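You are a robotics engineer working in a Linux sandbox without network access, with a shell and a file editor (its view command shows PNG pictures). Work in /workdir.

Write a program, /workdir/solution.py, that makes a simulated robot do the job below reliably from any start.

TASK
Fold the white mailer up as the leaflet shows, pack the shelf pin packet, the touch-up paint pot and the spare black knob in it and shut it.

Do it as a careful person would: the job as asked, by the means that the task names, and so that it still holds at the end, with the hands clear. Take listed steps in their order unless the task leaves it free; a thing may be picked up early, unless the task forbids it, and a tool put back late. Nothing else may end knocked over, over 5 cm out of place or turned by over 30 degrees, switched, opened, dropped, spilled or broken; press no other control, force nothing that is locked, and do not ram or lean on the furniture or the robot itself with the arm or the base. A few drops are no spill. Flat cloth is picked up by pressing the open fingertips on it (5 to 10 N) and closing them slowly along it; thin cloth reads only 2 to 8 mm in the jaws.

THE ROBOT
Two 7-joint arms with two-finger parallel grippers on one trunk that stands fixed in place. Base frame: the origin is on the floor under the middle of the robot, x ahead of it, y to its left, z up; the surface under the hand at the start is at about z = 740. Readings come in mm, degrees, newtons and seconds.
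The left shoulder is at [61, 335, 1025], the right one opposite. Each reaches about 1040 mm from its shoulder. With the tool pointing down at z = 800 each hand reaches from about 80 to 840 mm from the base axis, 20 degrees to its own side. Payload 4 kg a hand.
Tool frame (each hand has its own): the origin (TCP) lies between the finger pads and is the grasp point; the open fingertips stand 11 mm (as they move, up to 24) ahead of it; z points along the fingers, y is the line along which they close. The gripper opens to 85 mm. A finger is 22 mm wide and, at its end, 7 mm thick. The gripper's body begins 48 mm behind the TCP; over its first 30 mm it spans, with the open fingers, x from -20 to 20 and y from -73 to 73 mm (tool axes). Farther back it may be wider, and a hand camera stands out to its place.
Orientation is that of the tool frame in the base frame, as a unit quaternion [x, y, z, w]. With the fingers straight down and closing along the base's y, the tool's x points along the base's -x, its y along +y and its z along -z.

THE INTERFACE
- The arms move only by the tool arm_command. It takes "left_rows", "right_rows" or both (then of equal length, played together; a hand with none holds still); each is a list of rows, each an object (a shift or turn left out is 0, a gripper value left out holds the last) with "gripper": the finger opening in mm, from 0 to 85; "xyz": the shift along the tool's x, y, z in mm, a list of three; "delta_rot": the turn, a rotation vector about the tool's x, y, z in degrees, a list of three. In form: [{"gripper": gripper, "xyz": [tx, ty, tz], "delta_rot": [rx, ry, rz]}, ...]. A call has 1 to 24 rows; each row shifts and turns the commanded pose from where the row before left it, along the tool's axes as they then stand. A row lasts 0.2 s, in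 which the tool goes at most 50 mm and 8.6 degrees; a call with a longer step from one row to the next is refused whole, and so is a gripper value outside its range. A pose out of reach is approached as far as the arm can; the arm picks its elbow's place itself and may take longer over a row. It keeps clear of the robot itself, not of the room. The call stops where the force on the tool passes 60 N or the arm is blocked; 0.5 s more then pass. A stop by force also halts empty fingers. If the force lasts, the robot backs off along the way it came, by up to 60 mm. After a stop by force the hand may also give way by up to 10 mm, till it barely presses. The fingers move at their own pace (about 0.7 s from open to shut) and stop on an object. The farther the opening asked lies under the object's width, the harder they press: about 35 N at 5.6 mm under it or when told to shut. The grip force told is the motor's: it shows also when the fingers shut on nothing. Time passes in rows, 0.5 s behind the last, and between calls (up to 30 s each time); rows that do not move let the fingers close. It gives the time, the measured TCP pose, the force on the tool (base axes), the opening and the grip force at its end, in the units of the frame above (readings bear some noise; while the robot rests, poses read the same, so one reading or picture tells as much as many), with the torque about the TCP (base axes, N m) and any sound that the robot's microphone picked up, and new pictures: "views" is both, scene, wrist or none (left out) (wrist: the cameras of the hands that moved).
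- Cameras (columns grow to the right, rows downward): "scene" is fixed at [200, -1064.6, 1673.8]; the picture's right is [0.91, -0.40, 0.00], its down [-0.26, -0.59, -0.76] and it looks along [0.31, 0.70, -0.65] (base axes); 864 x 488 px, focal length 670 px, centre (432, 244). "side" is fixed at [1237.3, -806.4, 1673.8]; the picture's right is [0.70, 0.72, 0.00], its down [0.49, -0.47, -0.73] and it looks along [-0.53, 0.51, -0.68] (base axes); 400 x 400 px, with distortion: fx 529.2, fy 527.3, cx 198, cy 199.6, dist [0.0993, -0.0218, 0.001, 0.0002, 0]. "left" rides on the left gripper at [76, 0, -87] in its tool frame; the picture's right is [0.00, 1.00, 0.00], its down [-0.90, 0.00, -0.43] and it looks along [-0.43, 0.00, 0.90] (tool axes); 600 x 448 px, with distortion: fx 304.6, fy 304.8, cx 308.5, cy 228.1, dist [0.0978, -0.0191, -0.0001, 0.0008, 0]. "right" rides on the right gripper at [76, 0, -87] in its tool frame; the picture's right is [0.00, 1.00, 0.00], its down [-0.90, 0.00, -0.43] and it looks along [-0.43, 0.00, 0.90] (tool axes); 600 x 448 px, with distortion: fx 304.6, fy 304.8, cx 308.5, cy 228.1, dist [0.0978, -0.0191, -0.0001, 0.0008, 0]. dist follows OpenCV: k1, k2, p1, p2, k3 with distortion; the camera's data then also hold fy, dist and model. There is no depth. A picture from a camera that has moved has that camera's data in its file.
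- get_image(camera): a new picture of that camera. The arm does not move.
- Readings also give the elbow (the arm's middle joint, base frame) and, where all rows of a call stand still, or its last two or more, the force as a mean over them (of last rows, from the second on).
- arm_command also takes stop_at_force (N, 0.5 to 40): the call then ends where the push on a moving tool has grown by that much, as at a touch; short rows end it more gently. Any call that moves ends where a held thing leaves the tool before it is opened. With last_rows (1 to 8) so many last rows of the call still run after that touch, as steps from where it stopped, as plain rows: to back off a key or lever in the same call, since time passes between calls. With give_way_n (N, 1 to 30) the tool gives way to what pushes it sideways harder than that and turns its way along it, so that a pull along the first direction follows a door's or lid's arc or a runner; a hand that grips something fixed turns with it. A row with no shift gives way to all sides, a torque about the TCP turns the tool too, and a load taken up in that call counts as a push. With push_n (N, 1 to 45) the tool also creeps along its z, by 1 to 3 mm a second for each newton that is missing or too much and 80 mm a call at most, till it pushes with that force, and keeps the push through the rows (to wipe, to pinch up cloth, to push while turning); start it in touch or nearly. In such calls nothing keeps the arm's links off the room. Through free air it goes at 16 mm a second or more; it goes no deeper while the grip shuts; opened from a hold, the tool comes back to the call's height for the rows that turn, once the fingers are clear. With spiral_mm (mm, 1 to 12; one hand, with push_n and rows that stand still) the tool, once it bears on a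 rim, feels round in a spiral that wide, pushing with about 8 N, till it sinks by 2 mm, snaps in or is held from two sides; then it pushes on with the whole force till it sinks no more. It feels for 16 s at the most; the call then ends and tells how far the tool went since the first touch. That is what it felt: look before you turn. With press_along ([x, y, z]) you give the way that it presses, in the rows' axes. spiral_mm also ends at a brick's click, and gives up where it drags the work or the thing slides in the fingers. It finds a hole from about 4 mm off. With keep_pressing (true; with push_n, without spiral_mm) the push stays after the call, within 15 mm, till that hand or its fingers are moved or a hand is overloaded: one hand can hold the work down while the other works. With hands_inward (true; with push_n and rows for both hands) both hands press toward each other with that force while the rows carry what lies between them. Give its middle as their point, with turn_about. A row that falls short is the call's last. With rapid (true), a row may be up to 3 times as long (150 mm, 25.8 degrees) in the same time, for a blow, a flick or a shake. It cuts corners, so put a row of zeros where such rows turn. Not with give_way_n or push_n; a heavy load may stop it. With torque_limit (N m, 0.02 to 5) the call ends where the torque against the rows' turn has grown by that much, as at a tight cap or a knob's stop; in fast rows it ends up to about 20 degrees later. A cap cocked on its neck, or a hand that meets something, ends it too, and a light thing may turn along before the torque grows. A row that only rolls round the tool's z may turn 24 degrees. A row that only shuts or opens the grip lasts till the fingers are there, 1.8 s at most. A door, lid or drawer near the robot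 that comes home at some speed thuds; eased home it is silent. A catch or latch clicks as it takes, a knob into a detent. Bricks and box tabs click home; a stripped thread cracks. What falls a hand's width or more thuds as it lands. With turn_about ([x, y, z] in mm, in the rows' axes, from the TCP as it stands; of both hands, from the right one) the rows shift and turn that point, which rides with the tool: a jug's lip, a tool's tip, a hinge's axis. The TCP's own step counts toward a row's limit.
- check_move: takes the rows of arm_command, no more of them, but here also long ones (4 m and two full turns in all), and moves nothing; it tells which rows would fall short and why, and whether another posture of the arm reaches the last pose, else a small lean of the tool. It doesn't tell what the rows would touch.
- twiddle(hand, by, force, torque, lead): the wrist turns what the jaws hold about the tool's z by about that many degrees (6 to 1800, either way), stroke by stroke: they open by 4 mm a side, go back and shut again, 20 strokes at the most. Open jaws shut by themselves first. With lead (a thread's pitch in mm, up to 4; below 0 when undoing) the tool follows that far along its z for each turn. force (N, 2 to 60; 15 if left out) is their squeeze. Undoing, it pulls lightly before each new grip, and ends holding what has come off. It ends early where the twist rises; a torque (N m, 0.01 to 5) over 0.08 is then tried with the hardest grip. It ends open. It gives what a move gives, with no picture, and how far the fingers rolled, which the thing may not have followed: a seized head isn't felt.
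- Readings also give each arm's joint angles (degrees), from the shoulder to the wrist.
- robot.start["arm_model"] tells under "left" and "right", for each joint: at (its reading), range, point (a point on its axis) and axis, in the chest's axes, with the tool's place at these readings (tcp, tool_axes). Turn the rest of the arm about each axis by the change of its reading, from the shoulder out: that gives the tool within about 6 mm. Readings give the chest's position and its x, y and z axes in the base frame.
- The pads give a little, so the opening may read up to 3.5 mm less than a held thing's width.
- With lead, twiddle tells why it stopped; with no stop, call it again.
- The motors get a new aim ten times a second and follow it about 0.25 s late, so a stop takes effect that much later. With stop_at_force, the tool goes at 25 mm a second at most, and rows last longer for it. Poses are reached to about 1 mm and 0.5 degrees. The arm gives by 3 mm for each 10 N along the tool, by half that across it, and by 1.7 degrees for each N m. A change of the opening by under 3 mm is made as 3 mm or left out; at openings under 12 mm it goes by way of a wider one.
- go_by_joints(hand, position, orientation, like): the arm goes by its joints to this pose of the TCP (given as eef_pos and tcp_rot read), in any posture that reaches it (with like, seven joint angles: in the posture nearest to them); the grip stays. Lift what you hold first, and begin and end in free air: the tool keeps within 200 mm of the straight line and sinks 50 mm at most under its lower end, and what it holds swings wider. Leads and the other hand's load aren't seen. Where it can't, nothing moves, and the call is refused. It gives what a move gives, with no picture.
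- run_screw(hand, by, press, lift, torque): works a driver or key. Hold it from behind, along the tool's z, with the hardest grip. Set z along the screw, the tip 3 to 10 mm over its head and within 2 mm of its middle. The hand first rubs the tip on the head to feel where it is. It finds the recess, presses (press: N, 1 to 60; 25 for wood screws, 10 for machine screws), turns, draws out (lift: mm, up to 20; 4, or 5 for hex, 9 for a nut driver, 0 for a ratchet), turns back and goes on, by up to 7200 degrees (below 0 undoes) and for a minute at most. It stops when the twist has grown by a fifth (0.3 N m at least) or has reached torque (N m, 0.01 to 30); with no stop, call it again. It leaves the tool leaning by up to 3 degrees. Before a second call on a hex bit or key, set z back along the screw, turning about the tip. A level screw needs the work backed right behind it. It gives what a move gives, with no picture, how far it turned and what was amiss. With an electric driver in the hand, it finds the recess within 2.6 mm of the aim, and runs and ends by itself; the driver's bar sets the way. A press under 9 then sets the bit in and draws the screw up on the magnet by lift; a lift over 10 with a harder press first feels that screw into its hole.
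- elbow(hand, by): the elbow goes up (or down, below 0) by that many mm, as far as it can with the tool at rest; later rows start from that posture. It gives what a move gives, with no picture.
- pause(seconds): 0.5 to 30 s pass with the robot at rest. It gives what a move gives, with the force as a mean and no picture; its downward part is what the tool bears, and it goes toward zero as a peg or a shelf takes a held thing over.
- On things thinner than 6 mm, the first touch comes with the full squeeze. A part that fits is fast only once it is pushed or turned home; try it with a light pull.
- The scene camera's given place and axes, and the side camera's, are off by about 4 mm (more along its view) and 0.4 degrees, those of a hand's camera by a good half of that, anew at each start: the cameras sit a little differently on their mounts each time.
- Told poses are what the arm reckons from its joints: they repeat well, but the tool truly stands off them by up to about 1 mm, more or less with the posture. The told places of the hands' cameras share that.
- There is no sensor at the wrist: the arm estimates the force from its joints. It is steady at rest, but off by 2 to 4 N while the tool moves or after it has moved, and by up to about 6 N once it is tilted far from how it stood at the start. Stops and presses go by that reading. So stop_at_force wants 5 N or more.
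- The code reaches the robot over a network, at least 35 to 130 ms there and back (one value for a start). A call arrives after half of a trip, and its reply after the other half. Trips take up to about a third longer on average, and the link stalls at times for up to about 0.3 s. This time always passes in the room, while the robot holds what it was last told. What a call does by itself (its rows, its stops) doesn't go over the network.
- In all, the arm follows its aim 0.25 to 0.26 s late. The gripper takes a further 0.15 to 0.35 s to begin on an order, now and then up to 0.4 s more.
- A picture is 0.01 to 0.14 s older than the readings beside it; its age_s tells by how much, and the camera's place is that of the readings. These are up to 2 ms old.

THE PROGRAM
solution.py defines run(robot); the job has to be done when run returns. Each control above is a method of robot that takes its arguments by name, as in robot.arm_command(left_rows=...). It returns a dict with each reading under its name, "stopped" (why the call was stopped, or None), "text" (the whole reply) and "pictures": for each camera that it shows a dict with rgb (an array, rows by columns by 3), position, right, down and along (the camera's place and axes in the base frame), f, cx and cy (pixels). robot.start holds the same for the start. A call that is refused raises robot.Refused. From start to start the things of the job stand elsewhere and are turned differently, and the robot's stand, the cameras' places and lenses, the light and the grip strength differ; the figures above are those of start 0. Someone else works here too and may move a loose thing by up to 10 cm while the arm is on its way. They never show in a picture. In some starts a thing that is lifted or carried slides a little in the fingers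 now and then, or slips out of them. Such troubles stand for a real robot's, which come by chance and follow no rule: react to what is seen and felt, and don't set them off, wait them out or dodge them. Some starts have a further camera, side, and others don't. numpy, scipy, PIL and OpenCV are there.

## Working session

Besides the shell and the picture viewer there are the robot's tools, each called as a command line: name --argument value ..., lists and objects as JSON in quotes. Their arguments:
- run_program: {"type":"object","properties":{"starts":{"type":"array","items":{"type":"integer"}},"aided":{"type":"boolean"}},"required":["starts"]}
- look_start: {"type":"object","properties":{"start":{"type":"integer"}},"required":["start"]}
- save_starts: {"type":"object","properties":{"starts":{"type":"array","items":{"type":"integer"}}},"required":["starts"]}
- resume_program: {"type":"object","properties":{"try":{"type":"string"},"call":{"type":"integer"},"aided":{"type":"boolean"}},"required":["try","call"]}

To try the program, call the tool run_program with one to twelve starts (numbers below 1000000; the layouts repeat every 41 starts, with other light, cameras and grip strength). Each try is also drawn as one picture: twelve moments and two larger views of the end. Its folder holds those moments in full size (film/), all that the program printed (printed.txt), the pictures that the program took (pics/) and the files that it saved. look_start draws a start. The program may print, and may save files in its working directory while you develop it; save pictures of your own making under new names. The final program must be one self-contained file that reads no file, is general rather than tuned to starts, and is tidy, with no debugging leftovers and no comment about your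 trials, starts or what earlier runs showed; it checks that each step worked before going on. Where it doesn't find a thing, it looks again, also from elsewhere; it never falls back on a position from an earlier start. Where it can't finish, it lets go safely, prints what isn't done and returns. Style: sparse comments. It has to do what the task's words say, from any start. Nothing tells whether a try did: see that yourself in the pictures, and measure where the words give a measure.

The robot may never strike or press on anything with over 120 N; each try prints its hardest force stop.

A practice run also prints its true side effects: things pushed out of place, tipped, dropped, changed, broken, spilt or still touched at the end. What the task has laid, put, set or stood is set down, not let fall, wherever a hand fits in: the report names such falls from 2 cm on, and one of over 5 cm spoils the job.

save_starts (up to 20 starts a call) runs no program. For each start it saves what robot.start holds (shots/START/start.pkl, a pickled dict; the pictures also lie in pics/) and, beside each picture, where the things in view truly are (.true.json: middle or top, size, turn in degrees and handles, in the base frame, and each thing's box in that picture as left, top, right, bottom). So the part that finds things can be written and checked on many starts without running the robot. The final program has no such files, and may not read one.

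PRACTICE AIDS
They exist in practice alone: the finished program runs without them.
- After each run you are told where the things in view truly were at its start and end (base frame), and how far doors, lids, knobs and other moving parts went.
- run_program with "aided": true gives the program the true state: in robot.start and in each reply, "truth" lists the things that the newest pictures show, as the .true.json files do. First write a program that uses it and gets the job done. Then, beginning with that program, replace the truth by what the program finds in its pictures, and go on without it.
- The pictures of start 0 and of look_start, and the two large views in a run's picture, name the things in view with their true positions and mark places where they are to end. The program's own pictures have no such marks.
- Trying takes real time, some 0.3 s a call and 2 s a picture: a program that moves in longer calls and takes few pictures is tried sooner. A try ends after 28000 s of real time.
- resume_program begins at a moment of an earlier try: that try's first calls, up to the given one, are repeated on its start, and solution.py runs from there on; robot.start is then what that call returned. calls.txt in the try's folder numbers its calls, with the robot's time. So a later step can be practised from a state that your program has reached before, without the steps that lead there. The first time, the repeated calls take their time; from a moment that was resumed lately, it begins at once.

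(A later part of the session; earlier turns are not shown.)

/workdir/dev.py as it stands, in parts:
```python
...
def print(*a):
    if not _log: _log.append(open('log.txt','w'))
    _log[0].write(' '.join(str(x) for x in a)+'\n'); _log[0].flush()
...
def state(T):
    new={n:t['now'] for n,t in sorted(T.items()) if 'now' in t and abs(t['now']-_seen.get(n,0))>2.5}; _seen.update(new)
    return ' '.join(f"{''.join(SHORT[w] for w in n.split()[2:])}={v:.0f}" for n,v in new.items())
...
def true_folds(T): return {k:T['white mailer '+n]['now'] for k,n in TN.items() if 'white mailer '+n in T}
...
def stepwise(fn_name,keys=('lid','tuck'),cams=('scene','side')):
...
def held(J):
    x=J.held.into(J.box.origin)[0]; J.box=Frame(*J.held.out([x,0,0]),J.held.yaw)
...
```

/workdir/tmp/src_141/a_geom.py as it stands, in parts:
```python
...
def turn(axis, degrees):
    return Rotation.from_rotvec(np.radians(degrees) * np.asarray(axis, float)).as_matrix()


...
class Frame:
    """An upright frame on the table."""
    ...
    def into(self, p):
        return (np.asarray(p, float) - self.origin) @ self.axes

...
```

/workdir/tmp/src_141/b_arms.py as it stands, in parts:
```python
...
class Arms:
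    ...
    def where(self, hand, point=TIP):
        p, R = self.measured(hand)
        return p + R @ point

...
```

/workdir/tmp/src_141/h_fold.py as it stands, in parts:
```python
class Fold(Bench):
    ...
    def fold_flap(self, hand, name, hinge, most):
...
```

```bash
cd /workdir; cat src/k_job.py src/l_run.py src/j_shut.py; cat dev.py
```

```text
class Job(Shut):
    def __init__(self, robot):
        super().__init__(robot)
        self.troubles = Failed, robot.Refused

    def retreat(self):
        """Puts back what is carried, lets go of the card and takes both hands away."""
        for hand in HANDS:
            self.arms.adopt(hand)
        if self.load and self.arms.width('left') > 15 and self.arms.now['left_gripper_force'] > 8:
            _, place, bearing = self.load
            with suppress(*self.troubles):
                self.lift('left', 30)
                self.set_down(place, bearing, 76)
        self.load = None
        for hand in HANDS:
            if self.arms.told(hand)[2] < TABLE + 240:
                with suppress(*self.troubles):
                    self.go(hand, self.arms.shifted(hand, 0, min(self.arms.width(hand) + 14, 85)))
                    back = self.arms.shifted(hand, -90 * matrix(self.arms.att[hand])[:, 2])
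                    self.go(hand, reachable(hand, back), step=15)

    def stands(self, hand, panel, least, **where):
        self.inspect(hand, [panel], **where)
        return self.folds[panel] >= least

    def ears_are_in(self, hand):
        self.inspect(hand, *[[ear] for ear in EARS[hand]])
        return min(self.folds[ear] for ear in EARS[hand]) >= 50

    def is_locked(self, hand):
        side = SIDE[hand]
        wall = [(part, side) for part in SIDE_WALL]
        self.inspect(hand, wall)
        angle = self.folds[wall[0]]
        self.folds.update(dict.fromkeys(wall, 90 if angle > 72 else 52 if angle > 22 else 0))
        if angle <= 72:
            self.tabs[side] = 0
        return self.tabs[side] >= 2

    def is_turned(self):
        self.look_inside()
        return abs(wrap(self.box.yaw - 180)) < 15

    def is_packed(self, name):
        changed = self.look_inside()
        if changed.sum() > 0.45 * math.pi * RADIUS[name] ** 2:
            self.taken = self.taken | changed
            self.packed.add(name)
        return name in self.packed

    def is_shut(self):
        look = partial(self.stands, 'right', 'lid', 86, also=[(0, 150, 330)])
        if look():
            return True
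        self.folds['tuck'] = min(self.folds['tuck'], 48)
        return look()

    def steps(self):
        """What is to be done, the action, and its check."""
        yield 'make room for the mailer', self.make_room, lambda: not self.in_the_way()
        yield ('raise the front wall', self.front_wall,
               partial(self.stands, 'right', 'front', 68, y=70, also=[(0, -60, 400)]))
        yield 'raise the back wall', self.back_wall, partial(self.stands, 'left', 'back', 75)
        for hand in ('right', 'left'):
            yield f'fold the ears on the {hand}', partial(self.ears, hand), partial(self.ears_are_in, hand)
        for hand in ('right', 'left'):
            yield f'lock the side wall on the {hand}', partial(self.side_wall, hand), partial(self.is_locked, hand)
        for hand in ('left', 'right'):
            yield (f'fold the lid wing on the {hand}', partial(self.wing, hand),
                   partial(self.stands, hand, ('wing', SIDE[hand]), 75))
        yield 'turn the box', self.turn_box, self.is_turned
        for name in RESTS:
            yield f'pack the {name}', partial(self.stow, name), partial(self.is_packed, name)
        yield 'shut the lid', self.shut, self.is_shut

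    def achieve(self, what, action, check):
        for _ in range(5):
            try:
                action()
            except self.troubles as trouble:
                print(f'While trying to {what}: {trouble}')
                self.retreat()
            self.settle(*HANDS)
            if check():
                return
            self.things.update(find_things(self.look_round(ROUNDS[1][:2]), self.outside(), self.mailer(), self.table))
        raise Failed(f'five tries to {what} did not hold')


def run(robot):
    job = Job(robot)
    steps = list(job.steps())
    try:
        job.settle(*HANDS)
        job.survey()
        while steps:
            job.achieve(*steps[0])
            steps.pop(0)
        print('The mailer is folded, packed and shut.')
    except Exception as trouble:
        print(f'Stopped: {trouble}. Not done:', ', '.join(step[0] for step in steps))
        job.retreat()
    with suppress(*job.troubles):
        job.settle(*HANDS)


def on_tuck(lid, tuck, along, off=0):
    """Y and Z of a point on the tuck flap, at these folds of lid and flap."""
    return (56.5 - 109.6 * sind(lid) - along * sind(lid + tuck) + off * cosd(lid + tuck),
            60.6 + 109.6 * cosd(lid) + along * cosd(lid + tuck) + off * sind(lid + tuck))


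class Shut(Pack):
    def backstop(self):
        """The open right hand pushes the box square and within the left hand's reach, and stays against its back."""
        x, y, _ = self.box.origin
        end = Frame(x, max(-80, 392 - math.sqrt(635 ** 2 - (x - 61) ** 2), y + 10), TABLE, 180)
        start, att, point = Frame(x, y, TABLE, 180), aim(90, 90, 42), vec(-11, 0, fingertip(76))
        self.travel({'right': start.spot([0, 190, 240], att, point, 76), 'left': self.aside('left')})
        self.go('right', start.spot([0, 90, 42], att, point))
        self.go('right', end.spot([0, 58, 42], att, point), step=8)
        self.box = end

    def crease_tuck(self):
        def at(tuck, along=14, grip=None):
            return self.box.spot([0, *on_tuck(0, tuck, along)], aim(180, 270, tuck), TIP, grip)

        self.travel({'left': at(0, 95, 50)})
        self.go('left', at(0), step=10)
        self.pinch('left', at(0))
        self.go('left', *[at(tuck) for tuck in np.linspace(0, 80, 17)], carrying=True)
        self.folds['tuck'] = 44
        self.arms.wait(7)
        self.go('left', at(62), at(44), carrying=True)
        self.go('left', at(44, grip=30))
        self.go('left', at(44, 90), step=15)

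    def tuck_in(self):
        """One finger steers the flap behind the front wall while the other presses the lid down."""
        S, opening, lean = self.box.spot, 43, 15
        att, point = aim(180, 270, lean), vec(0, -opening / 2, fingertip(opening))

        def at(lid, tuck, along, clear=0):
            y, z = on_tuck(lid, tuck, along, 1.5 + max(0, 7.5 * cosd(lid + tuck - lean)) + clear)
            return S([0, y + np.interp(tuck, [50, 110], [0, 8]), z], att, point, opening)

        lid = min(self.folds['lid'], 50)
        self.travel({'left': at(lid, 44, 28, 40)})
        self.folds.update(lid=90, tuck=90)
        stages = [stage for stage in ((4, 58, 28), (14, 68, 29), (28, 76, 30), (42, 86, 31)) if stage[0] > lid]
        self.go('left', *[at(*stage) for stage in [(lid, 44, 28)] + stages], step=6)
        stages = (52, 105, 32), (57, 118, 31), (63, 118, 29), (69, 113, 26), (75, 105, 22)
        self.ease('left', *[at(*stage) for stage in stages], step=4, force=20)
        self.go('left', S([0, -57, 63], att, point), step=3)
        self.lift('left', 40)
        self.go('left', S([0, -40, 110], aim(180), grip=SHUT))
        self.go('left', S([0, -40, 57], aim(180)), step=5)
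        self.arms.wait(3)
        self.lift('left', 100)

    def shut(self):
        self.backstop()
        if self.folds['tuck'] < 25:
            self.crease_tuck()
        self.tuck_in()
        self.go('right', self.arms.shifted('right', -30 * EY), self.arms.shifted('right', vec(0, -90, 90)), step=15)
import glob,pickle
for f in sorted(glob.glob('/workdir/src/[a-z]_*.py')): exec(compile(open(f).read(),f,'exec'),globals())
np.set_printoptions(suppress=True,linewidth=200,precision=1)
_log=[]
def print(*a):
    if not _log: _log.append(open('log.txt','w'))
    _log[0].write(' '.join(str(x) for x in a)+'\n'); _log[0].flush()
SKIP=('time:','left_','right_','chest ','left joints','right joints','stops so far','truth')
import traceback
def caller(): return '/'.join([f.name for f in traceback.extract_stack() if '/src/' in f.filename and f.name not in('go','move','note','<lambda>')][-2:])
class Spy:
    def __init__(s,r): s._r=r; s.start=r.start; s.Refused=r.Refused; s.n=0; s.T={}
    def __getattr__(s,k):
        f=getattr(s._r,k)
        def g(*a,**kw):
            r=f(*a,**kw); s.n+=1
            if k=='get_image':
                t=r.get('truth'); t=t['things'] if isinstance(t,dict) else t
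                for x in t or []: s.T[x['name']]=x
            elif k!='check_move':
                ex=[l[:130].replace('the held thing left the tool; the commanded pose is now the measured one','left tool').replace(' hand out of reach, approached as far as the arm can',' REACH') for l in r['text'].split('\n') if l and not l.startswith(SKIP)]
                if ex and not (kw.get('stop_at_force') and r['stopped']) and (VERBOSE or not(len(ex)==1 and 'left tool' in ex[0])): print('   note #%d'%s.n,caller(),ex)
            return r
        return g
SHORT={'right':'R','left':'L','front':'f','back':'b','ear':'e','outer':'o','inner':'i','wall':'w','top':'t','lid':'lid','wing':'wing','tuck':'tuck','flap':''}
_seen={}
def state(T):
    new={n:t['now'] for n,t in sorted(T.items()) if 'now' in t and abs(t['now']-_seen.get(n,0))>2.5}; _seen.update(new)
    return ' '.join(f"{''.join(SHORT[w] for w in n.split()[2:])}={v:.0f}" for n,v in new.items())
def truth(robot,cams=('scene','side'),tag=''):
    for c in cams:
        try: robot.get_image(camera=c)
        except robot.Refused: continue
    m=robot.T.get('white mailer',{}); print('#%d'%robot.n,tag,'box',m.get('centre'),m.get('yaw'),m.get('tilt') or '',state(robot.T))
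def show(A,B,tag='',point=TIP,j=False):
    print('   ',tag,*[f"{h[0]} {B.into(A.where(h,point))} F{A.force(h)@B.axes} w{A.width(h):.0f}"+(f" j{np.round(A.now[h+'_joint angles']).astype(int)}" if j else '') for h in HANDS])
_move=Arms.move
def _m(self,ways,*a,**k):
    r=_move(self,ways,*a,**k)
    for h in ways:
        e=self.where(h)-self.told(h); F=np.linalg.norm(self.force(h))
        if np.linalg.norm(e)>6.5 and F<5 and 'back_off' not in caller() or F>38: print('   lag #%d'%self.robot.n,caller(),h,e,round(F),np.round(self.now[h+'_joint angles']).astype(int))
    return r
Arms.move=_m
_fit=fit_mailer; LAST={}
def fit_mailer(*a,**k):
    r=_fit(*a,**k); LAST['share']=r[2]; return r
def nm(k): return k if isinstance(k,str) else k[0][0]+''.join('-+'[int(v>0)] for v in k[1:])
def dump(self):
    pickle.dump({k:v for k,v in self.__dict__.items() if k not in('robot','arms','troubles')},open('state_%03d.pkl'%self.robot.n,'wb'))
def restore(J,f): J.__dict__.update(pickle.load(open(f,'rb')))
def report(self,tag,panels=()):
    m=self.robot.T.get('white mailer'); B=self.box
    print('#%d'%self.robot.n,tag,f"{B.origin[0]:.0f},{B.origin[1]:.0f},{wrap(B.yaw):.0f} q{LAST['share']:.2f}",*[f'{nm(k)}={self.folds[k]:.0f}' for k in panels],
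          *(['| err',vec(*(B.origin[:2]-m['centre'][:2]),wrap(B.yaw-m['yaw'])),state(self.robot.T)] if m else []))
    dump(self)
_read=Bench.read_mailer
def _r(self,views,panels=(),*a,**k):
    if AIDED: self.robot.get_image(camera='scene')
    keep(self,views,panels)
    r=_read(self,views,panels,*a,**k); report(self,caller().split('/')[0]+('' if r else ' NOT FOUND'),[p[0] for p in panels]); return r
Bench.read_mailer=_r; AIDED=0
_li=Pack.look_inside
def _l(self):
    r=_li(self); print('    changed',r.sum()); return r
Pack.look_inside=_l
_sv=Bench.survey
def _s(self):
    _sv(self); report(self,'survey near %d'%self.table.near); print('   ',{n:f.origin[:2].round() for n,f in self.things.items()})
Bench.survey=_s
TN={'front':'front wall','back':'back wall','lid':'lid','tuck':'tuck flap'}
for _s,_n in((1,'right'),(-1,'left')):
    TN.update({('outer',_s):_n+' outer wall',('top',_s):_n+' wall top',('inner',_s):_n+' inner wall',('wing',_s):_n+' lid wing',('ear',_s,-1):_n+' front ear',('ear',_s,1):_n+' back ear'})
def true_folds(T): return {k:T['white mailer '+n]['now'] for k,n in TN.items() if 'white mailer '+n in T}
def oracle():
    def _o(self,views,panels=(),*a,**k):
        R=self.robot; R.get_image(camera='scene'); T=R.T; m=T['white mailer']
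        keep(self,views,panels)
        self.box=Frame(*m['centre'][:2],TABLE,m['yaw']); self.folds.update({k:v for k,v in true_folds(T).items() if k in sum(panels,[]) or k=='back'})
        print('#%d'%R.n,caller().split('/')[0],m['centre'][:2],m['yaw'],state(T)); dump(self)
        return True
    Bench.read_mailer=_o
def keep(self,views,panels):
    import copy
    V=[copy.copy(v) for v in views]
    for v in V: v.rgb=v.rgb.astype(np.float16); v.white=v.card=v.plain=None
    pickle.dump(dict(views=V,box=self.box,folds=dict(self.folds),panels=panels,T=dict(self.robot.T),table=self.table,things=self.things,packed=self.packed),open('read_%03d.pkl'%self.robot.n,'wb'))
def drive(robot,first=0,state=None,last=99,tries=None):
    robot=Spy(robot); J=Job(robot); JOB.append(J)
    try:
        if state: restore(J,'/workdir/runs/'+state+'.pkl'); robot.n=int(state[-3:])
        else: J.settle(*HANDS); J.survey()
        for k,(what,action,check) in enumerate(J.steps()):
            if first<=k<=last:
                if tries==1:
                    action(); J.settle(*HANDS)
                    if not check(): print('CHECK FAILED',k,what); return
                else: J.achieve(what,action,check)
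        J.settle(*HANDS); print('DONE',robot.n)
        if AIDED:
            truth(robot,tag='end'); T=robot.T; m=T['white mailer']; B=Frame(*m['centre'][:2],TABLE,m['yaw'])
            print('END',*[f'{nm(k)}={v:.0f}' for k,v in true_folds(T).items() if abs(v-90)>4.5 and k!='tuck'])
    except Exception: print(traceback.format_exc()[-600:])
def trace(*names,tol=1.0):
    m0=Arms.move; last={}
    def _t(self,ways,*a,**k):
        r=m0(self,ways,*a,**k); R=self.robot
        R.get_image(camera='scene'); f=true_folds(R.T)
        if any(abs(f[n]-last.get(n,1e9))>tol for n in names if n in f):
            last.update(f); fr=[x for x in traceback.extract_stack() if '/src/' in x.filename and x.name not in('go','move','<lambda>')][-1]
            print('   T#%d'%R.n,fr.name,fr.lineno,'t%.0f'%self.now['time'],state(R.T),*[f'{h[0]}{np.linalg.norm(self.force(h)):.0f}N' for h in HANDS])
        return r
    Arms.move=_t
def stepwise(fn_name,keys=('lid','tuck'),cams=('scene','side')):
    g0=Bench.go
    def _g(self,hand,*spots,**o):
        if fn_name not in [f.name for f in traceback.extract_stack()]: return g0(self,hand,*spots,**o)
        ln=[f for f in traceback.extract_stack() if f.name==fn_name][-1].lineno
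        for s in spots:
            r=g0(self,hand,s,**o); R=self.robot
            for c in cams:
                try: R.get_image(camera=c)
                except R.Refused: pass
            f=true_folds(R.T); m=R.T.get('white mailer',{'centre':(0,0,0),'yaw':0}); B=self.box
            print('  S#%d'%R.n,ln,'pt',B.into(self.arms.where(hand,s.point)),'F',(self.arms.force(hand)@B.axes).round(),'box',B.into(m['centre']),'%.0f'%wrap(m['yaw']-B.yaw),m.get('tilt') or '',*[f'{nm(k)}={f[k]:.0f}' for k in keys if k in f])
        return r
    Bench.go=_g
def resume(J,run):
    import os,re
    start=re.search(r'start\d+',os.getcwd()); t=J.robot.start['time']
    for d in glob.glob(f'/workdir/runs/{run}_'+(start[0] if start else '*')):
        for l in open(d+'/calls.txt'):
            n,tt=l.split()[:2]; f=d+'/state_%03d.pkl'%int(n)
            if abs(float(tt)-t)<0.3 and os.path.exists(f): restore(J,f); J.robot.n=int(n); return
    raise Exception('no state '+os.getcwd())
def joints(tol=0):
    m0=Arms.move
    def _t(self,ways,*a,**k):
        try: return m0(self,ways,*a,**k)
        finally:
            for h in ways: print('   J#%d'%self.robot.n,caller(),h,self.told(h).round(),self.att[h].round(),np.round(self.now[h+'_joint angles']).astype(int),np.round(self.now[h+'_elbow']).astype(int))
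    Arms.move=_t
_bear=Fold.bear
def _b(self,hand,force):
    z=self.arms.told(hand)[2]; f=self.arms.force(hand)[2]; _bear(self,hand,force)
    if VERBOSE: print('   bear',hand,'%.0f mm %.0f -> %.0f N'%(z-self.arms.told(hand)[2],f,self.arms.force(hand)[2]))
Fold.bear=_b; VERBOSE=0
def watch():
    m0=Arms.move; was={}
    def _t(self,ways,*a,**k):
        try: return m0(self,ways,*a,**k)
        finally:
            for h in ways:
                j=np.array(self.now[h+'_joint angles']); bad=abs(j[[0,2,4]]).max()>115 or abs(j[6])>170 or j[1]>115 or j[3]>141 or self.now[h+'_elbow'][2]<900
                if bad and not was.get(h): print('   J#%d'%self.robot.n,caller(),h,self.told(h).round(),self.att[h].round(),np.round(j).astype(int))
                was[h]=bad
    Arms.move=_t
def trace2(fns,keys,cams=('scene','side'),pics=False):
    """state after every move inside these functions"""
    m0=Arms.move
    def _t(self,ways,*a,**k):
        st=[x for x in traceback.extract_stack() if '/src/' in x.filename and x.name in fns]
        try: return m0(self,ways,*a,**k)
        finally:
            if st:
                R=self.robot
                for c in cams:
                    try: R.get_image(camera=c)
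                    except R.Refused: pass
                f=true_folds(R.T); B=JOB[0].box; m=R.T['white mailer']
                print(' T#%d'%R.n,st[-1].name[:6],st[-1].lineno,*[f'{h[0]}{B.into(self.where(h))} F{(self.force(h)@B.axes).round().astype(int)} w{self.width(h):.1f}' for h in ways],'box',B.into(m['centre']).round().astype(int),'%.0f'%wrap(m['yaw']-B.yaw),m.get('tilt') or '',*[f'{nm(k)}={f[k]:.0f}' for k in keys if k in f])
    Arms.move=_t
JOB=[]
def wall(s): return [('outer',s),('top',s),('inner',s),('ear',s,-1),('ear',s,1),'back']
def held(J):
    x=J.held.into(J.box.origin)[0]; J.box=Frame(*J.held.out([x,0,0]),J.held.yaw)
def part(robot,state,fn):
    robot=Spy(robot); J=Job(robot); JOB.append(J); restore(J,'/workdir/runs/'+state+'.pkl'); robot.n=int(state[-3:])
    try: fn(J)
    except Exception: print(traceback.format_exc()[-400:])
def shut_off(J,dy):
    J.backstop(); J.box=Frame(*J.box.out([0,dy,0]),J.box.yaw); J.crease_tuck(); J.tuck_in()
def locking(J,hand):
    held(J); side=SIDE[hand]; J.roll_in(hand); J.folds.update(dict.fromkeys([('ear',side,1),('ear',side,-1),'front','back']+wall(side)[:3],90)); J.lock_wall(hand); J.let_go(OTHER[hand])
_hv=Pack.hover
def _h(self,name):
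    was=self.things.get(name); r=_hv(self,name); d=np.linalg.norm(self.things[name].origin-was.origin) if was else 999
    if d>8: print('   MOVED',name,round(d),self.things[name].origin[:2])
    return r
Pack.hover=_h
_sd=Pack.set_down
def _d(self,place,bearing,up):
    w=self.arms.width('left'); name=self.load[0].name; _sd(self,place,bearing,up)
    if up!=73: print('   set aside',name)
Pack.set_down=_d
def roll_log():
    m0=Arms.move
    def _t(self,ways,*a,**k):
        st=[x for x in traceback.extract_stack() if '/src/' in x.filename and x.name not in('go','move','<lambda>','ease')]
        r=m0(self,ways,*a,**k); f=st[-1]; R=self.robot; B=JOB[0].box
        if f.name=='roll_in' and ('wall_grip' in f.line or 'at(192' in f.line or 'at(240' in f.line):
            R.get_image(camera='scene'); m=R.T['white mailer']; s=1 if ('left' in ways)!=('wall_grip' in f.line) else -1
            w=R.T.get('white mailer '+TN['inner',s],{'centre':(0,0,0)})
            print('   R#%d'%R.n,f.lineno,'wall z',round(w['centre'][2]-740),'box z',round(m['centre'][2]-740),m.get('tilt'),*[f'{h[0]} F{(self.force(h)@B.axes).round().astype(int)} dz{self.where(h)[2]-self.told(h)[2]:.1f}' for h in HANDS])
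        if f.name=='lock_wall' and 'at(84, 18, 0)' in f.line: print('   W#%d'%R.n,[self.width(h) for h in ways])
        return r
    Arms.move=_t
def drag_log():
    m0=Arms.move
    def _t(self,ways,*a,**k):
        r=m0(self,ways,*a,**k)
        if 'push_n' in k and len(ways)==2: print('   D#%d'%self.robot.n,len(ways['left']),*[f'{h[0]} F{self.force(h).round().astype(int)} went{(ways[h][-1].at-ways[h][0].at)[:2].round().astype(int)}' for h in HANDS])
        return r
    Arms.move=_t
def lay(robot):
    robot=Spy(robot); J=Job(robot); JOB.append(J)
    try: J.settle(*HANDS); J.survey(); J.achieve(*next(J.steps())); J.lay_out(); print('DONE')
    except Exception: print(traceback.format_exc()[-400:])
def press_log():
    m0=Arms.move
    def _t(self,ways,*a,**k):
        st=[x for x in traceback.extract_stack() if '/src/' in x.filename and x.name not in('go','move','<lambda>','ease')]
        h=list(ways)[0] if ways else None; f0=self.force(h)[2] if h else 0
        r=m0(self,ways,*a,**k)
        if st and 'over.moved(-26' in st[-1].line: print('   P#%d'%self.robot.n,h,'free %.1f now %.1f'%(f0,self.force(h)[2]))
        return r
    Arms.move=_t
def far_test(robot):
    robot=Spy(robot); J=Job(robot); JOB.append(J); J.settle(*HANDS); J.survey(); T=J.table
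    rng=np.random.default_rng(int(T.near+T.left+J.box.origin[0])); choose=Pack.choose_hold
    for name in RESTS:
      try:
        for _ in range(3000):
            p=vec(rng.uniform(740,860),T.left-rng.uniform(22,170),TABLE)
            if T.at(T.standing,p[None])[0]>RADIUS[name]+22 and all(np.linalg.norm(p-f.origin)>70 for f in J.things.values()) and not any(cv2.pointPolygonTest(cv2.convexHull(s[:,:2].astype(np.float32)),tuple(p[:2]),True)>-RADIUS[name]-8 for s in J.mailer()): break
        else: print('no place',name); continue
        def both(self,n):
            t=self.things[n]; r=t.rest
            ways=[(t.yaw+90*k,r.widths[k%2]) for k in range(4)] if len(r.widths)>1 else [(b,r.widths[0]) for b in range(0,360,15)]
            return max(((Hold(n,r,w,l),b) for b,w in ways for l in (r.lean,38,0)),key=lambda o:min(self.room(o[0],t.origin,o[1]),self.room(o[0],p,o[1]),20)+2*(o[0].lean==0))
        Pack.choose_hold=both
        try: J.pick(name)
        finally: Pack.choose_hold=choose
        h,_,b=J.load; print('#%d'%robot.n,name,'to',p[:2],'lean',h.lean,'bearing %.0f'%b,'room %.0f'%J.room(h,p,b))
        if J.room(h,p,b)<0: J.set_down(J.load[1],b,36); J.settle('left'); continue
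        J.set_down(p,b,36); J.things[name].origin=p; J.settle('left')
        J.pick(name); h,q,b=J.load
        print('#%d'%robot.n,'   repick',q[:2],'lean',h.lean,'bearing %.0f'%b,'room %.0f'%J.room(h,q,b),'arm %.0f'%np.linalg.norm(stretch('left',h.spot(q,b))),'width %.1f'%J.arms.width('left'))
        J.set_aside(); J.settle('left'); J.seek(name); print('    now',J.things[name].origin[:2],'rest',RESTS[name].index(J.things[name].rest) if 0 else [r is J.things[name].rest for r in RESTS[name]]); J.settle('left')
      except J.troubles as e: print('TROUBLE',name,e,traceback.format_exc()[-300:]); J.retreat(); J.settle(*HANDS)
    print('DONE')
def upright_test(robot):
    robot=Spy(robot); J=Job(robot); JOB.append(J); J.settle(*HANDS); J.survey(); room=Pack.room
    Pack.room=lambda s,h,p,b: room(s,h,p,b)-100*(h.lean!=0)
    for name in list(RESTS)*2:
      try:
        J.pick(name); h,q,b=J.load
        print('#%d'%robot.n,name,q[:2],'lean',h.lean,'bearing %.0f'%b,'room %.0f'%J.room(h,q,b),'arm %.0f'%np.linalg.norm(stretch('left',h.spot(q,b))),'width %.1f'%J.arms.width('left'))
        J.set_aside(); J.settle('left'); J.seek(name); print('    now',J.things[name].origin[:2],[r is J.things[name].rest for r in RESTS[name]]); J.settle('left')
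      except J.troubles as e: print('TROUBLE',name,e); J.retreat(); J.settle(*HANDS)
    print('DONE')
```

```bash
cd /workdir; sed -n '160,210p' runs/141_start1058/calls.txt | cut -c1-110; ls runs/141_start1058 runs/141_start1058/pics | tr '\n' ' '; cat runs/141_start1058/printed.txt; cat src/f_route.py; cat src/e_things.py | head -90
```

```text
160 433.1 s arm_command
161 439.3 s arm_command
162 440.5 s arm_command
163 448.1 s pause
164 451.1 s arm_command
165 452.3 s arm_command
166 457.7 s arm_command
167 462.9 s arm_command
168 464.0 s pause
169 464.1 s get_image
170 465.8 s arm_command
171 468.0 s arm_command
172 469.6 s arm_command
173 477.3 s go_by_joints
174 480.4 s go_by_joints
175 483.6 s arm_command
176 484.7 s pause
177 484.8 s get_image
178 487.1 s arm_command
179 491.4 s arm_command
180 492.6 s arm_command
181 494.8 s arm_command
182 496.1 s arm_command
183 499.8 s arm_command
184 501.1 s arm_command
185 502.2 s arm_command
186 503.4 s arm_command
187 506.2 s arm_command
188 507.3 s pause
189 507.4 s get_image
190 512.5 s arm_command
191 513.8 s arm_command
192 519.2 s arm_command
193 520.5 s arm_command
194 528.1 s pause
195 530.9 s arm_command
196 532.3 s arm_command
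197 536.0 s arm_command
198 537.2 s arm_command
199 542.6 s arm_command
200 543.8 s arm_command
201 551.4 s pause
202 554.4 s arm_command
203 555.6 s arm_command
204 561.0 s arm_command
205 562.1 s pause
206 562.2 s get_image
207 564.0 s arm_command
208 566.2 s arm_command
209 568.4 s arm_command
210 572.4 s go_by_joints
runs/141_start1058: calls.txt film film.png pics printed.txt solution.py  runs/141_start1058/pics: 000_left.json 000_left.png 000_right.json 000_right.png 000_scene.json 000_scene.png 000_side.json 000_side.png 008_right.json 008_right.png 012_right.json 012_right.png 017_left.json 017_left.png 021_left.json 021_left.png 025_left.json 025_left.png 029_left.json 029_left.png 036_right.json 036_right.png 041_right.json 041_right.png 045_left.json 045_left.png 049_left.json 049_left.png 063_left.json 063_left.png 068_right.json 068_right.png 081_right.json 081_right.png 095_right.json 095_right.png 126_right.json 126_right.png 129_right.json 129_right.png 168_left.json 168_left.png 183_right.json 183_right.png 205_right.json 205_right.png 214_right.json 214_right.png 227_left.json 227_left.png 246_left.json 246_left.png 255_left.json 255_left.png 269_right.json 269_right.png 313_right.json 313_right.png 326_left.json 326_left.png 341_left.json 341_left.png 346_left.json 346_left.png 349_left.json 349_left.png 361_left.json 361_left.png 377_left.json 377_left.png 381_left.json 381_left.png 384_left.json 384_left.png 397_left.json 397_left.png 413_left.json 413_left.png 417_left.json 417_left.png 420_left.json 420_left.png 432_left.json 432_left.png 448_left.json 448_left.png 452_left.json 452_left.png 455_left.json 455_left.png 468_left.json 468_left.png 483_left.json 483_left.png 487_left.json 487_left.png 490_left.json 490_left.png While trying to lock the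 side wall on the left: the card is not between the fingers
While trying to lock the side wall on the left: the card is not between the fingers
While trying to lock the side wall on the left: the card is not between the fingers
While trying to lock the side wall on the left: the card is not between the fingers
While trying to lock the side wall on the left: the card is not between the fingers
Stopped: five tries to lock the side wall on the left did not hold. Not done: lock the side wall on the left, fold the lid wing on the left, fold the lid wing on the right, turn the box, pack the shelf pin packet, pack the paint pot, pack the black knob, shut the lid


def patch(x0, x1, y0, y1):
    return np.array([(x, y, 0) for x in (x0, x1) for y in (y0, y1)], float)


class Router:
    """Finds ways for the mailer over the table that keep it off the things, the leaflet and the cloth."""

    def __init__(self, table, things, folds):
        self.table = table
        self.solid = np.clip(20 - table.standing, 0, 30)
        for name, frame in things.items():
            self.solid += np.clip(RADIUS[name] + 16 - np.linalg.norm(table.cells - frame.origin, axis=2), 0, None)
        self.cloth = np.clip(10 - table.cloth, 0, None) * 0.06
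        self.void = np.clip(25 - table.inside, 0, 40) * 0.3
        self.shape = [slab for slab in slabs(Frame(0, 0, 0, 0), folds) if slab[:, 2].min() < 35]

    def load(self, field, shapes, yaw):
        """For each place of the mailer, how much of the field these shapes cover."""
        half = 90
        kernel = np.zeros((2 * half + 1,) * 2, np.float32)
        for corners in shapes:
            cells = (corners @ turn(UP, yaw).T)[:, 1::-1] / self.table.cell + half
            cv2.fillConvexPoly(kernel, cv2.convexHull(np.round(cells).astype(np.int32)), 1)
        return cv2.filter2D(field.astype(np.float32), -1, kernel, borderType=cv2.BORDER_REPLICATE)

    def strain(self, yaw, wrists):
        """How far arms would be cramped or stretched, each with its wrist at a point of the mailer's frame."""
        lengths = [np.linalg.norm(self.table.cells + turn(UP, yaw) @ wrist - SHOULDER[hand], axis=2)
                   for hand, wrist in wrists]
        return 4 * sum((length - np.clip(length, 295, REACH + 15)) ** 2 for length in lengths)

    def passing(self, yaw):
        return self.load(self.solid + self.cloth, self.shape, yaw) + self.load(self.void, [PANELS['base'][3]], yaw)

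    def ending(self, yaw, xs, ys, zones, wrists=()):
        """xs and ys: least, best and most. zones: patches the hands need, with weights for things and cloth."""
        cells = self.table.cells
        arm = np.linalg.norm((cells + 85 * EY - SHOULDER['left'])[..., :2], axis=2)
        cost = 2 * self.passing(yaw) + self.strain(yaw, wrists) + 0.5 * np.clip(arm - (REACH - 20), 0, None) ** 2
        for values, (least, best, most) in zip(np.moveaxis(cells, -1, 0), (xs, ys)):
            cost += 0.002 * (values - best) ** 2 + 0.5 * (values - np.clip(values, least, most)) ** 2
        for zone, solid, cloth in zones:
            cost += self.load(solid * self.solid + cloth * np.clip(8 - self.table.cloth, 0, 20), [zone], yaw)
        return cost

    def gain(self, start, yaw, wishes):
        """How much better the best place is than the present one."""
        return self.table.at(self.ending(start.yaw, *wishes), start.origin[None])[0] - self.ending(yaw, *wishes).min()

    def way(self, start, yaw, wishes, wrists=()):
        swing, best = wrap(yaw - start.yaw), (np.inf, None)
        stride = 0.015 * (np.arange(-8, 9) * self.table.cell) ** 2
        ending = self.ending(yaw, *wishes)
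        for swing in [swing] + [swing - 360 * np.sign(swing)] * bool(abs(swing) > 110):
            yaws = start.yaw + swing * np.r_[[0] * 4, np.linspace(0, 1, math.ceil(abs(swing) / 10) + 1), [1] * 4]
            ahead = [ending]
            for a in yaws[-2::-1]:
                least = ndimage.grey_erosion(ahead[0], structure=-stride[:, None])
                least = ndimage.grey_erosion(least, structure=-stride[None])
                ahead.insert(0, least + 0.5 * (self.passing(a) + self.strain(a, wrists)))
            place, frames = start.origin, []
            for a, costs in zip(yaws, ahead):
                costs = costs + 0.015 * np.sum((self.table.cells - place) ** 2, 2)
                last, place = place, self.table.cells[np.unravel_index(costs.argmin(), costs.shape)]
                steps = 1 + int(np.linalg.norm(place - last) / 30)
                frames += [Frame(*between, a) for between in np.linspace(last, place, steps + 1)[1:]]
            total = self.table.at(ahead[0], start.origin[None])[0] + abs(swing)
            if total < best[0]:
                best = (total, frames)
        return best[1]


PACKET, POT, KNOB = 'shelf pin packet', 'paint pot', 'black knob'


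def rings(*levels):
    return np.array([radius * heading(a) + z * UP for radius, z in levels for a in range(0, 360, 20)])


def tipped(parts, axis, angle):
    parts = [part @ turn(axis, angle).T for part in parts]
    low, high = np.vstack(parts).min(0), np.vstack(parts).max(0)
    return [part - vec(*(low + high)[:2] / 2, low[2]) for part in parts]


CARTON = [np.array([(x, y, z) for x in (-26, 26) for y in (-18, 18) for z in (0, 20)], float)]
JAR = [rings((17, 0), (18, 30))]
SPOOL = [rings((10.5, 0), (10.5, 2), (5, 5)), rings((5, 5), (5, 13)), rings((5, 12), (15, 16), (15, 25))]
# The ways a thing can lie, the usual one first: its convex parts, its widths across and along (one if it is round),
# and for holding it the hand's lean, the height of the hold and its depth on the pads.
Rest = namedtuple('Rest', 'parts widths lean height depth')
RESTS = {PACKET: [Rest(CARTON, (36, 52), 25, 11.5, 5), Rest(tipped(CARTON, EX, 90), (20, 52), 25, 11.5, 5),
                  Rest(tipped(CARTON, EY, 90), (36, 20), 25, 11.5, 5)],
         POT: [Rest(JAR, (36,), 12, 20, 8), Rest(tipped(JAR, EY, 90), (36, 30), 12, 16, 8)],
         KNOB: [Rest(SPOOL, (30,), 12, 20, 8), Rest(tipped(SPOOL, EY, 78), (30, 26), 12, 13, 8),
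                Rest(tipped(SPOOL, EY, 180), (30,), 12, 12.5, 8)]}
RADIUS = {PACKET: 30, POT: 18, KNOB: 15}


class Thing(Frame):
    def __init__(self, x, y, yaw, rest):
        super().__init__(x, y, TABLE, yaw)
        self.rest = rest


def likeness(view, name, hidden):
    """From -1 to 1: yellow for the packet; colourless, or darker than any shadow, for the other two."""
    r, g, b = np.moveaxis(view.rgb, -1, 0)
    if name == PACKET:
        like = np.minimum((g - 1.27 * b) / (g + 0.1) / 0.1 - 2, (r - 0.75 * g) / 0.05)
    else:
        around = np.minimum(cv2.morphologyEx(r, cv2.MORPH_CLOSE, np.ones((75, 75), np.uint8)), BROWN[0]) + 0.01
        like = np.maximum(3 - (np.maximum(r, g) - b) / (r + b + 0.15) / 0.035, (0.35 - r / around) / 0.08)
    return np.clip(like, -1, 1) * view.seen * (1 - hidden)


def match_rest(views, likes, rest, near):
    """Slides the shape to where it covers most of its colour. Returns the thing and how well it fits, up to 1."""
    def tally(place, margin=0):
        parts = list(map(Thing(*place, rest).out, rest.parts))
        covers = [view.cover(parts) for view in views]
        if margin:
            covers = [cv2.dilate(c, np.ones((margin, margin), np.uint8)) - c for c in covers]
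        return sum(cv2.mean(like, c)[0] * cv2.countNonZero(c) for like, c in zip(likes, covers)), covers

    oblong = len(rest.widths) > 1
    place, ways = vec(*near[:2], 0), np.diag([1, 1, 3])[:2 + oblong]
    for step in (4, 4, 2, 2, 1, 1, 0.5):
        if oblong and step == 4:
            place = max((place + yaw * UP for yaw in range(0, 360, 15)), key=lambda p: tally(p)[0])
        best = tally(place)[0]
        for trial in np.vstack([ways, -ways]) * step:
            score = tally(place + trial)[0]
            if score > best:
                best, place = score, place + trial
    means = []
    for margin in (0, 9):
        score, covers = tally(place, margin)
        area = sum(cv2.mean(abs(like), c)[0] * cv2.countNonZero(c) for like, c in zip(likes, covers))
        means.append(score / max(area, 150))
    return Thing(*place, rest), (means[0] - means[1]) / 2


def match_thing(views, likes, name, near, likely):
    """A thing that has fallen may lie another way up than is likely."""
    first = match_rest(views, likes, likely, near)
    others = [match_rest(views, likes, rest, near) for rest in RESTS[name] if rest is not likely and first[1] < 0.85]
    return max([first] + [(thing, quality - 0.07) for thing, quality in others], key=lambda fit: fit[1])


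def find_things(views, names, mailer, table):
    """The frames of those of the named things that the views show on the table."""
    hidden = [cv2.dilate(view.cover(mailer), np.ones((5, 5), np.uint8)) for view in views]
    found = {}
    for kind in ([n for n in names if n == PACKET], [n for n in names if n != PACKET]):
        if not kind:
            continue
        likes = [likeness(view, kind[0], h) for view, h in zip(views, hidden)]
        seen = sum(view.read(like, view.project(table.cells + 18 * UP)) for view, like in zip(views, likes))
        size = RADIUS[kind[-1]] / table.cell
```

```bash
cd /workdir; for d in runs/*_start*; do n=${d##*start}; n=${n%%_*}; case $n in *[!0-9]*) continue;; esac; if [ $((n % 41)) = 33 ]; then echo $d $(ls $d | grep -c state_) $(tail -n1 $d/printed.txt | cut -c1-80); fi; done; cat src/e_things.py | sed -n 90,160p; ls runs | grep -i resum | tail -3
```

```text
runs/118_start33 0 The mailer is folded, packed and shut.
runs/126_start33 21
runs/127_start33 2
runs/130_start33 23
runs/132_start1017 0 The mailer is folded, packed and shut.
runs/141_start1058 0 Stopped: five tries to lock the side wall on the left did not hold. Not done: lo
        size = RADIUS[kind[-1]] / table.cell
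        score = cv2.GaussianBlur(seen, (0, 0), 0.5 * size) - cv2.GaussianBlur(seen, (0, 0), 1.4 * size)
        score *= (table.inside > 0) & (table.cloth > 0) & (table.standing > 0)
        fits = []
        for _ in range(len(kind) + 3):
            _, top, _, (i, j) = cv2.minMaxLoc(score)
            cv2.circle(score, (i, j), int(1.8 * size), 0, -1)
            if top > 0.25:
                fits += [(*match_thing(views, likes, name, table.cells[j, i], RESTS[name][0]), name) for name in kind]
        for frame, quality, name in sorted(fits, key=lambda fit: -fit[1]):
            apart = all(np.linalg.norm(frame.origin - other.origin) > 25 for other in found.values())
            if quality > 0.55 and apart and name not in found and table.at(table.standing, [frame.origin])[0] > 12:
                found[name] = frame
    return found


class Table:
    """Distance maps of the table top: inward from its rim, and outward from cloth and from what stands on it."""
    cell = 4

    def __init__(self, views, mailer):
        y, x = np.meshgrid(np.arange(-760, 480, self.cell), np.arange(200, 1000, self.cell))
        self.cells = np.stack([x, y, 0 * x + TABLE], -1).astype(float)
        brown, green, card, seen = np.zeros((4, *x.shape))
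        for view in views:
            r, g, b = np.moveaxis(view.rgb + 0.01, -1, 0)
            uv = view.project(self.cells)
            bare = view.seen * (1 - view.cover(mailer))
            brown += view.read(bare * (abs(r / g - 1.31) < 0.08) * (abs(g / b - 1.28) < 0.12) * (r > 0.3), uv)
            green += self.green(view, mailer)
            card += view.read(view.seen - bare, uv)
            seen += view.read(bare, uv)
        top = self.hull(ndimage.binary_opening(brown > np.maximum(0.5, 0.4 * seen), iterations=3))
        cloth = self.hull(green > 0)
        self.inside = -self.distance(top)
        self.near = np.percentile([x[column, 0].min() for column in top.T if column.any()], 30)
        self.left = y[top].max()
        hidden = (self.inside < 0) & (y < self.left) | (self.inside > 0) & (brown < 0.5) & (card < 0.5)
        taken = hidden & (x > self.near + 330)
        self.cloth = self.distance(cloth)
        self.standing = self.distance(ndimage.binary_opening(taken & ~cloth, iterations=9))

    def green(self, view, mailer):
        r, g, b = np.moveaxis(view.rgb + 0.01, -1, 0)
        green = view.read(view.seen * (1 - view.cover(mailer)) * (g > 1.12 * r) * (g > b), view.project(self.cells))
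        return ndimage.binary_opening(ndimage.binary_closing(green > 0.5, iterations=2), iterations=3)

    def follow_cloth(self, view, mailer):
        self.cloth = self.distance((self.cloth < 0) | self.green(view, mailer) & (self.cloth < 100))

    @staticmethod
    def hull(mask):
        parts, _ = ndimage.label(mask)
        sizes = np.bincount(parts.ravel())
        points = np.argwhere(mask & (sizes[parts] > 250))[:, ::-1]
        out = np.zeros(mask.shape, np.uint8)
        if len(points):
            cv2.fillConvexPoly(out, cv2.convexHull(points.astype(np.int32)), 1)
        return out > 0

    def distance(self, mask):
        if not mask.any():
            return np.full(mask.shape, 1000.0)
        return self.cell * (ndimage.distance_transform_edt(~mask) - ndimage.distance_transform_edt(mask))

    def at(self, field, points):
        index = (np.asarray(points)[..., :2] - self.cells[0, 0, :2]) / self.cell
        return ndimage.map_coordinates(field, np.moveaxis(index, -1, 0), order=1, mode='nearest')
```

```bash
cd /workdir; d=runs/141_start1058/pics; ./M -c 3 -s 0.85 $d/227_left.png $d/246_left.png $d/255_left.png $d/326_left.png $d/341_left.png $d/346_left.png
```

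```text
6 (1530, 760)
```

View /workdir/tmp/m.png

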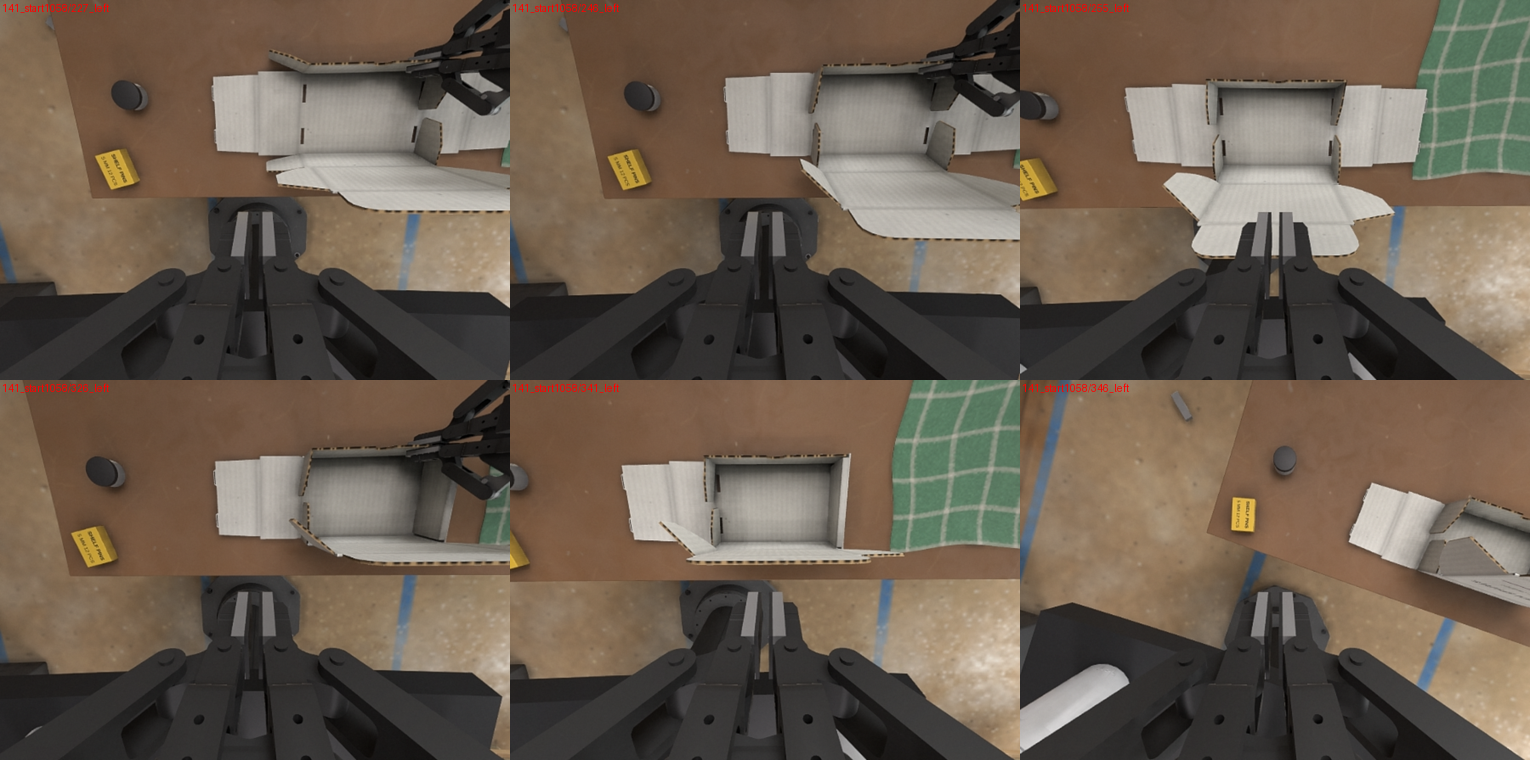

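```bash
cd /workdir; ls runs/130_start33; cat runs/130_start33/log.txt | head -30; cat src/i_pack.py | head -50
```

```text
calls.txt
film
film.png
log.txt
pics
printed.txt
read_054.pkl
read_066.pkl
read_078.pkl
read_110.pkl
read_147.pkl
read_162.pkl
read_182.pkl
read_191.pkl
read_204.pkl
read_222.pkl
read_232.pkl
read_246.pkl
read_289.pkl
read_302.pkl
read_344.pkl
read_366.pkl
read_388.pkl
read_405.pkl
read_429.pkl
read_454.pkl
read_479.pkl
read_515.pkl
solution.py
state_032.pkl
state_054.pkl
state_066.pkl
state_078.pkl
state_110.pkl
state_147.pkl
state_162.pkl
state_182.pkl
state_191.pkl
state_204.pkl
state_222.pkl
state_232.pkl
state_246.pkl
state_289.pkl
state_302.pkl
state_344.pkl
state_366.pkl
state_388.pkl
state_405.pkl
state_429.pkl
state_454.pkl
state_479.pkl
state_515.pkl
   J#24 look/travel right [ 381. -307. 1060.] [ 30.  10. -17.] [-109   23 -124  112   16   63   10]
#32 survey near 380 519,-203,-135 q0.96 | err [ 0.9 -0.5  0.2] 
    {'shelf pin packet': array([682.,  18.]), 'paint pot': array([532., 160.]), 'black knob': array([682., 164.])}
   set aside shelf pin packet
#54 make_room 519,-204,-135 q0.98 | err [ 0.5 -0.6  0.2] 
#66 lay_out 549,-98,-146 q1.00 | err [-0.3 -0.4 -0. ] 
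#78 lay_out 544,-35,175 q0.98 | err [0.8 0.4 0.4] 
#110 stands 545,-20,176 q0.95 front=90 | err [ 0.6 -0.3 -0.5] fw=89 Lfe=-23 Rfe=-23
#147 stands 546,-15,178 q0.97 back=91 | err [ 0.3 -0.4  0.1] bw=90 Lbe=-22 Rbe=-22
#162 ready_side 520,-136,90 q0.99 e--=-23 e-+=-23 | err [0.5 0.1 0.2] bw=86
#182 ready_side 521,-136,90 q0.96 e--=92 e-+=92 | err [0.5 0.8 0.1] bw=81 Lbe=93 Lfe=94
#191 ears_are_in 520,-136,90 q1.00 e--=92 e-+=92 | err [ 0.2 -0.3  0.1] 
#204 ready_side 505,-164,90 q0.99 e+-=-22 e++=-23 | err [-0.5 -0.2 -0.3] 
#222 ready_side 506,-165,90 q1.00 e+-=92 e++=92 | err [-0.1 -0.6 -0.2] bw=78 Rbe=95 Rfe=86
#232 ears_are_in 506,-165,90 q0.95 e+-=92 e++=92 | err [ 0.1 -0.7 -0.1] 
#246 ready_side 497,-140,90 q1.00 e--=92 e-+=92 | err [0.8 0.4 0.2] 
   note #273 side_wall/lock_wall ['heard: click, click']
#289 is_locked 495,-139,90 q0.91 o-=90 | err [-1.2  0.2 -0.4] bw=88 Lbe=90 Liw=90 Low=90 Lwt=89
#302 ready_side 496,-196,90 q0.96 e+-=92 e++=92 | err [-0.8 -0.2 -0.3] Lfe=90
   note #327 side_wall/lock_wall ['heard: click, click']
#344 is_locked 495,-196,90 q0.99 o+=90 | err [-1.  -0.2  0.1] Rbe=90 Riw=87 Row=90 Rwt=92
#366 stands 494,-197,90 q0.99 w+=92 | err [-0.2 -0.7  0. ] Rlidwing=96
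#388 stands 488,-196,90 q1.00 w-=92 | err [-0.7  0.2 -0.3] Llidwing=93 Rfe=90
#405 look_inside 508,-141,180 q0.99 | err [ 0.1 -2.3 -0.5] 
    changed 0
#429 look_inside 508,-141,179 q1.00 | err [-0.  -2.  -0.6] 
    changed 2961
#454 look_inside 508,-141,179 q1.00 | err [ 0.2 -2.4 -0.7] 
    changed 2027
#479 look_inside 508,-141,179 q0.99 | err [ 0.  -2.2 -0.7] 


# Places in the box that the hand can reach between the lid's wings.
SLOTS = np.array([(1, 24, 3), (-25, -22, 3), (26, -22, 3)])
FLOOR = np.stack([*np.meshgrid(np.arange(-76, 77), np.arange(-50, 51)), np.full((101, 153), 22)], -1)


def hand_points(opening):
    """Points on the outside of the hand (tool frame)."""
    half = opening / 2
    sections = [(0, -11, 11, half + 11), (22, -11, 11, half + 13), (48, -18, 18, half + 32), (89, -20, 20, 75),
                (107, -55, 100, 45), (145, -55, 100, 45), (230, -50, 50, 50)]
    return np.array([(x, y, fingertip(opening) - back) for back, low, high, wide in sections
                     for x in np.linspace(low, high, 4) for y in np.linspace(-wide, wide, 7)])


class Hold:
    """A way for the left hand to hold a thing."""

    def __init__(self, name, rest, width, lean):
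        self.name, self.rest, self.width, self.lean = name, rest, width, lean
        self.opening = width + 24

    def spot(self, place, bearing, up=0, grip=None):
        point = vec(0, 0, fingertip(self.width) - self.rest.depth)
        return Spot(place + (self.rest.height + up) * UP, aim(bearing, bearing, self.lean), point, grip)


class Pack(Fold):
    load, floor, taken = None, None, np.zeros(FLOOR.shape[:2], bool)

    def turn_box(self):
        """Turns the box by its lid till its front faces the things."""
        near = self.table.near
        wishes = (near + 110, near + 130, 600), (-330, -120, -70), [(patch(-150, 150, -140, 60), 1, 0)]
        frames = self.router().way(self.box, 180, wishes)

        def at(frame, z=158, grip=None):
            return frame.spot([0, 57.5, z], aim(180), TIP, grip)

        self.travel({'left': self.aside('left')})
        self.travel({'right': at(self.box, 270, 50)})
        self.go('right', at(self.box, 240))
        self.go('right', at(self.box), step=15)
        self.pinch('right', at(self.box))
        self.box = frames[-1]
        self.go('right', *map(at, frames), step=15, swing=5, carrying=True)
        self.go('right', at(self.box, grip=24))
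        self.go('right', at(self.box, 260), step=20)
```

```bash
cd /workdir; cat >> dev.py <<'E'
def adopt_hold(J,holder):
    """rebuilds box/held from the holder's pose and the truth"""
    R=J.robot; R.get_image(camera='scene'); m=R.T['white mailer']; J.lean=35
    A=J.arms; side=SIDE[holder]; yaw=m['yaw']; yaw=90*round(yaw/90)
    o=A.where(holder)-turn(UP,yaw)@vec(side*42,-56.5,32.5); J.held=Frame(o[0],o[1],TABLE,yaw)
    x=J.held.into(m['centre'])[0]; J.box=Frame(*J.held.out([x,0,0]),yaw)
    J.folds.update(true_folds(R.T)); print('held',J.held.origin,'box',J.box.origin,'true',m['centre'],m['yaw'],state(R.T))
def ears_test(J):
    adopt_hold(J,'right'); stepwise('fold_flap',keys=('back','lid',('wing',1),('ear',1,1),('ear',1,-1)),cams=('scene',))
    for ear in EARS['left']: J.fold_flap('left',ear,vec(85,ear[2]*58,18),165 if ear[2]>0 else 160)
E
./D "dev.AIDED=1; dev.part(robot,'130_start33/state_204',dev.ears_test)"; cat S
```

```text
#!/usr/bin/env python
import sys,glob,re,os
n=sys.argv[1] if len(sys.argv)>1 else sorted(os.listdir('/workdir/runs'))[-1][:3]
for d in sorted(glob.glob(f'/workdir/runs/{n}_*'),key=lambda d:int(d.split('start')[1])):
    L=open(d+'/log.txt').read().split('\n'); print('==',os.path.basename(d),'drags',sum('lay_out' in l for l in L),'changed',[int(l.split()[1]) for l in L if 'changed' in l])
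    for l in L:
        m=re.search(r'q(\d\.\d+).*err \[(.*?)\]',l)
        if m:
            e=[abs(float(x)) for x in m[2].split()]
            odd=re.search(r'(front|back|lid|w[+-]|o[+-])=(\d+) \|',l)
            if float(m[1])<0.75 or max(e[:2])>4 or e[2]>2 or 'NOT' in l or odd and int(odd[2])<80: print(l[:170])
        elif l.strip() and not re.search(r"lock_wall \['heard: click(, click)?'\]|changed|\{'|end box",l): print(l[:200])
```

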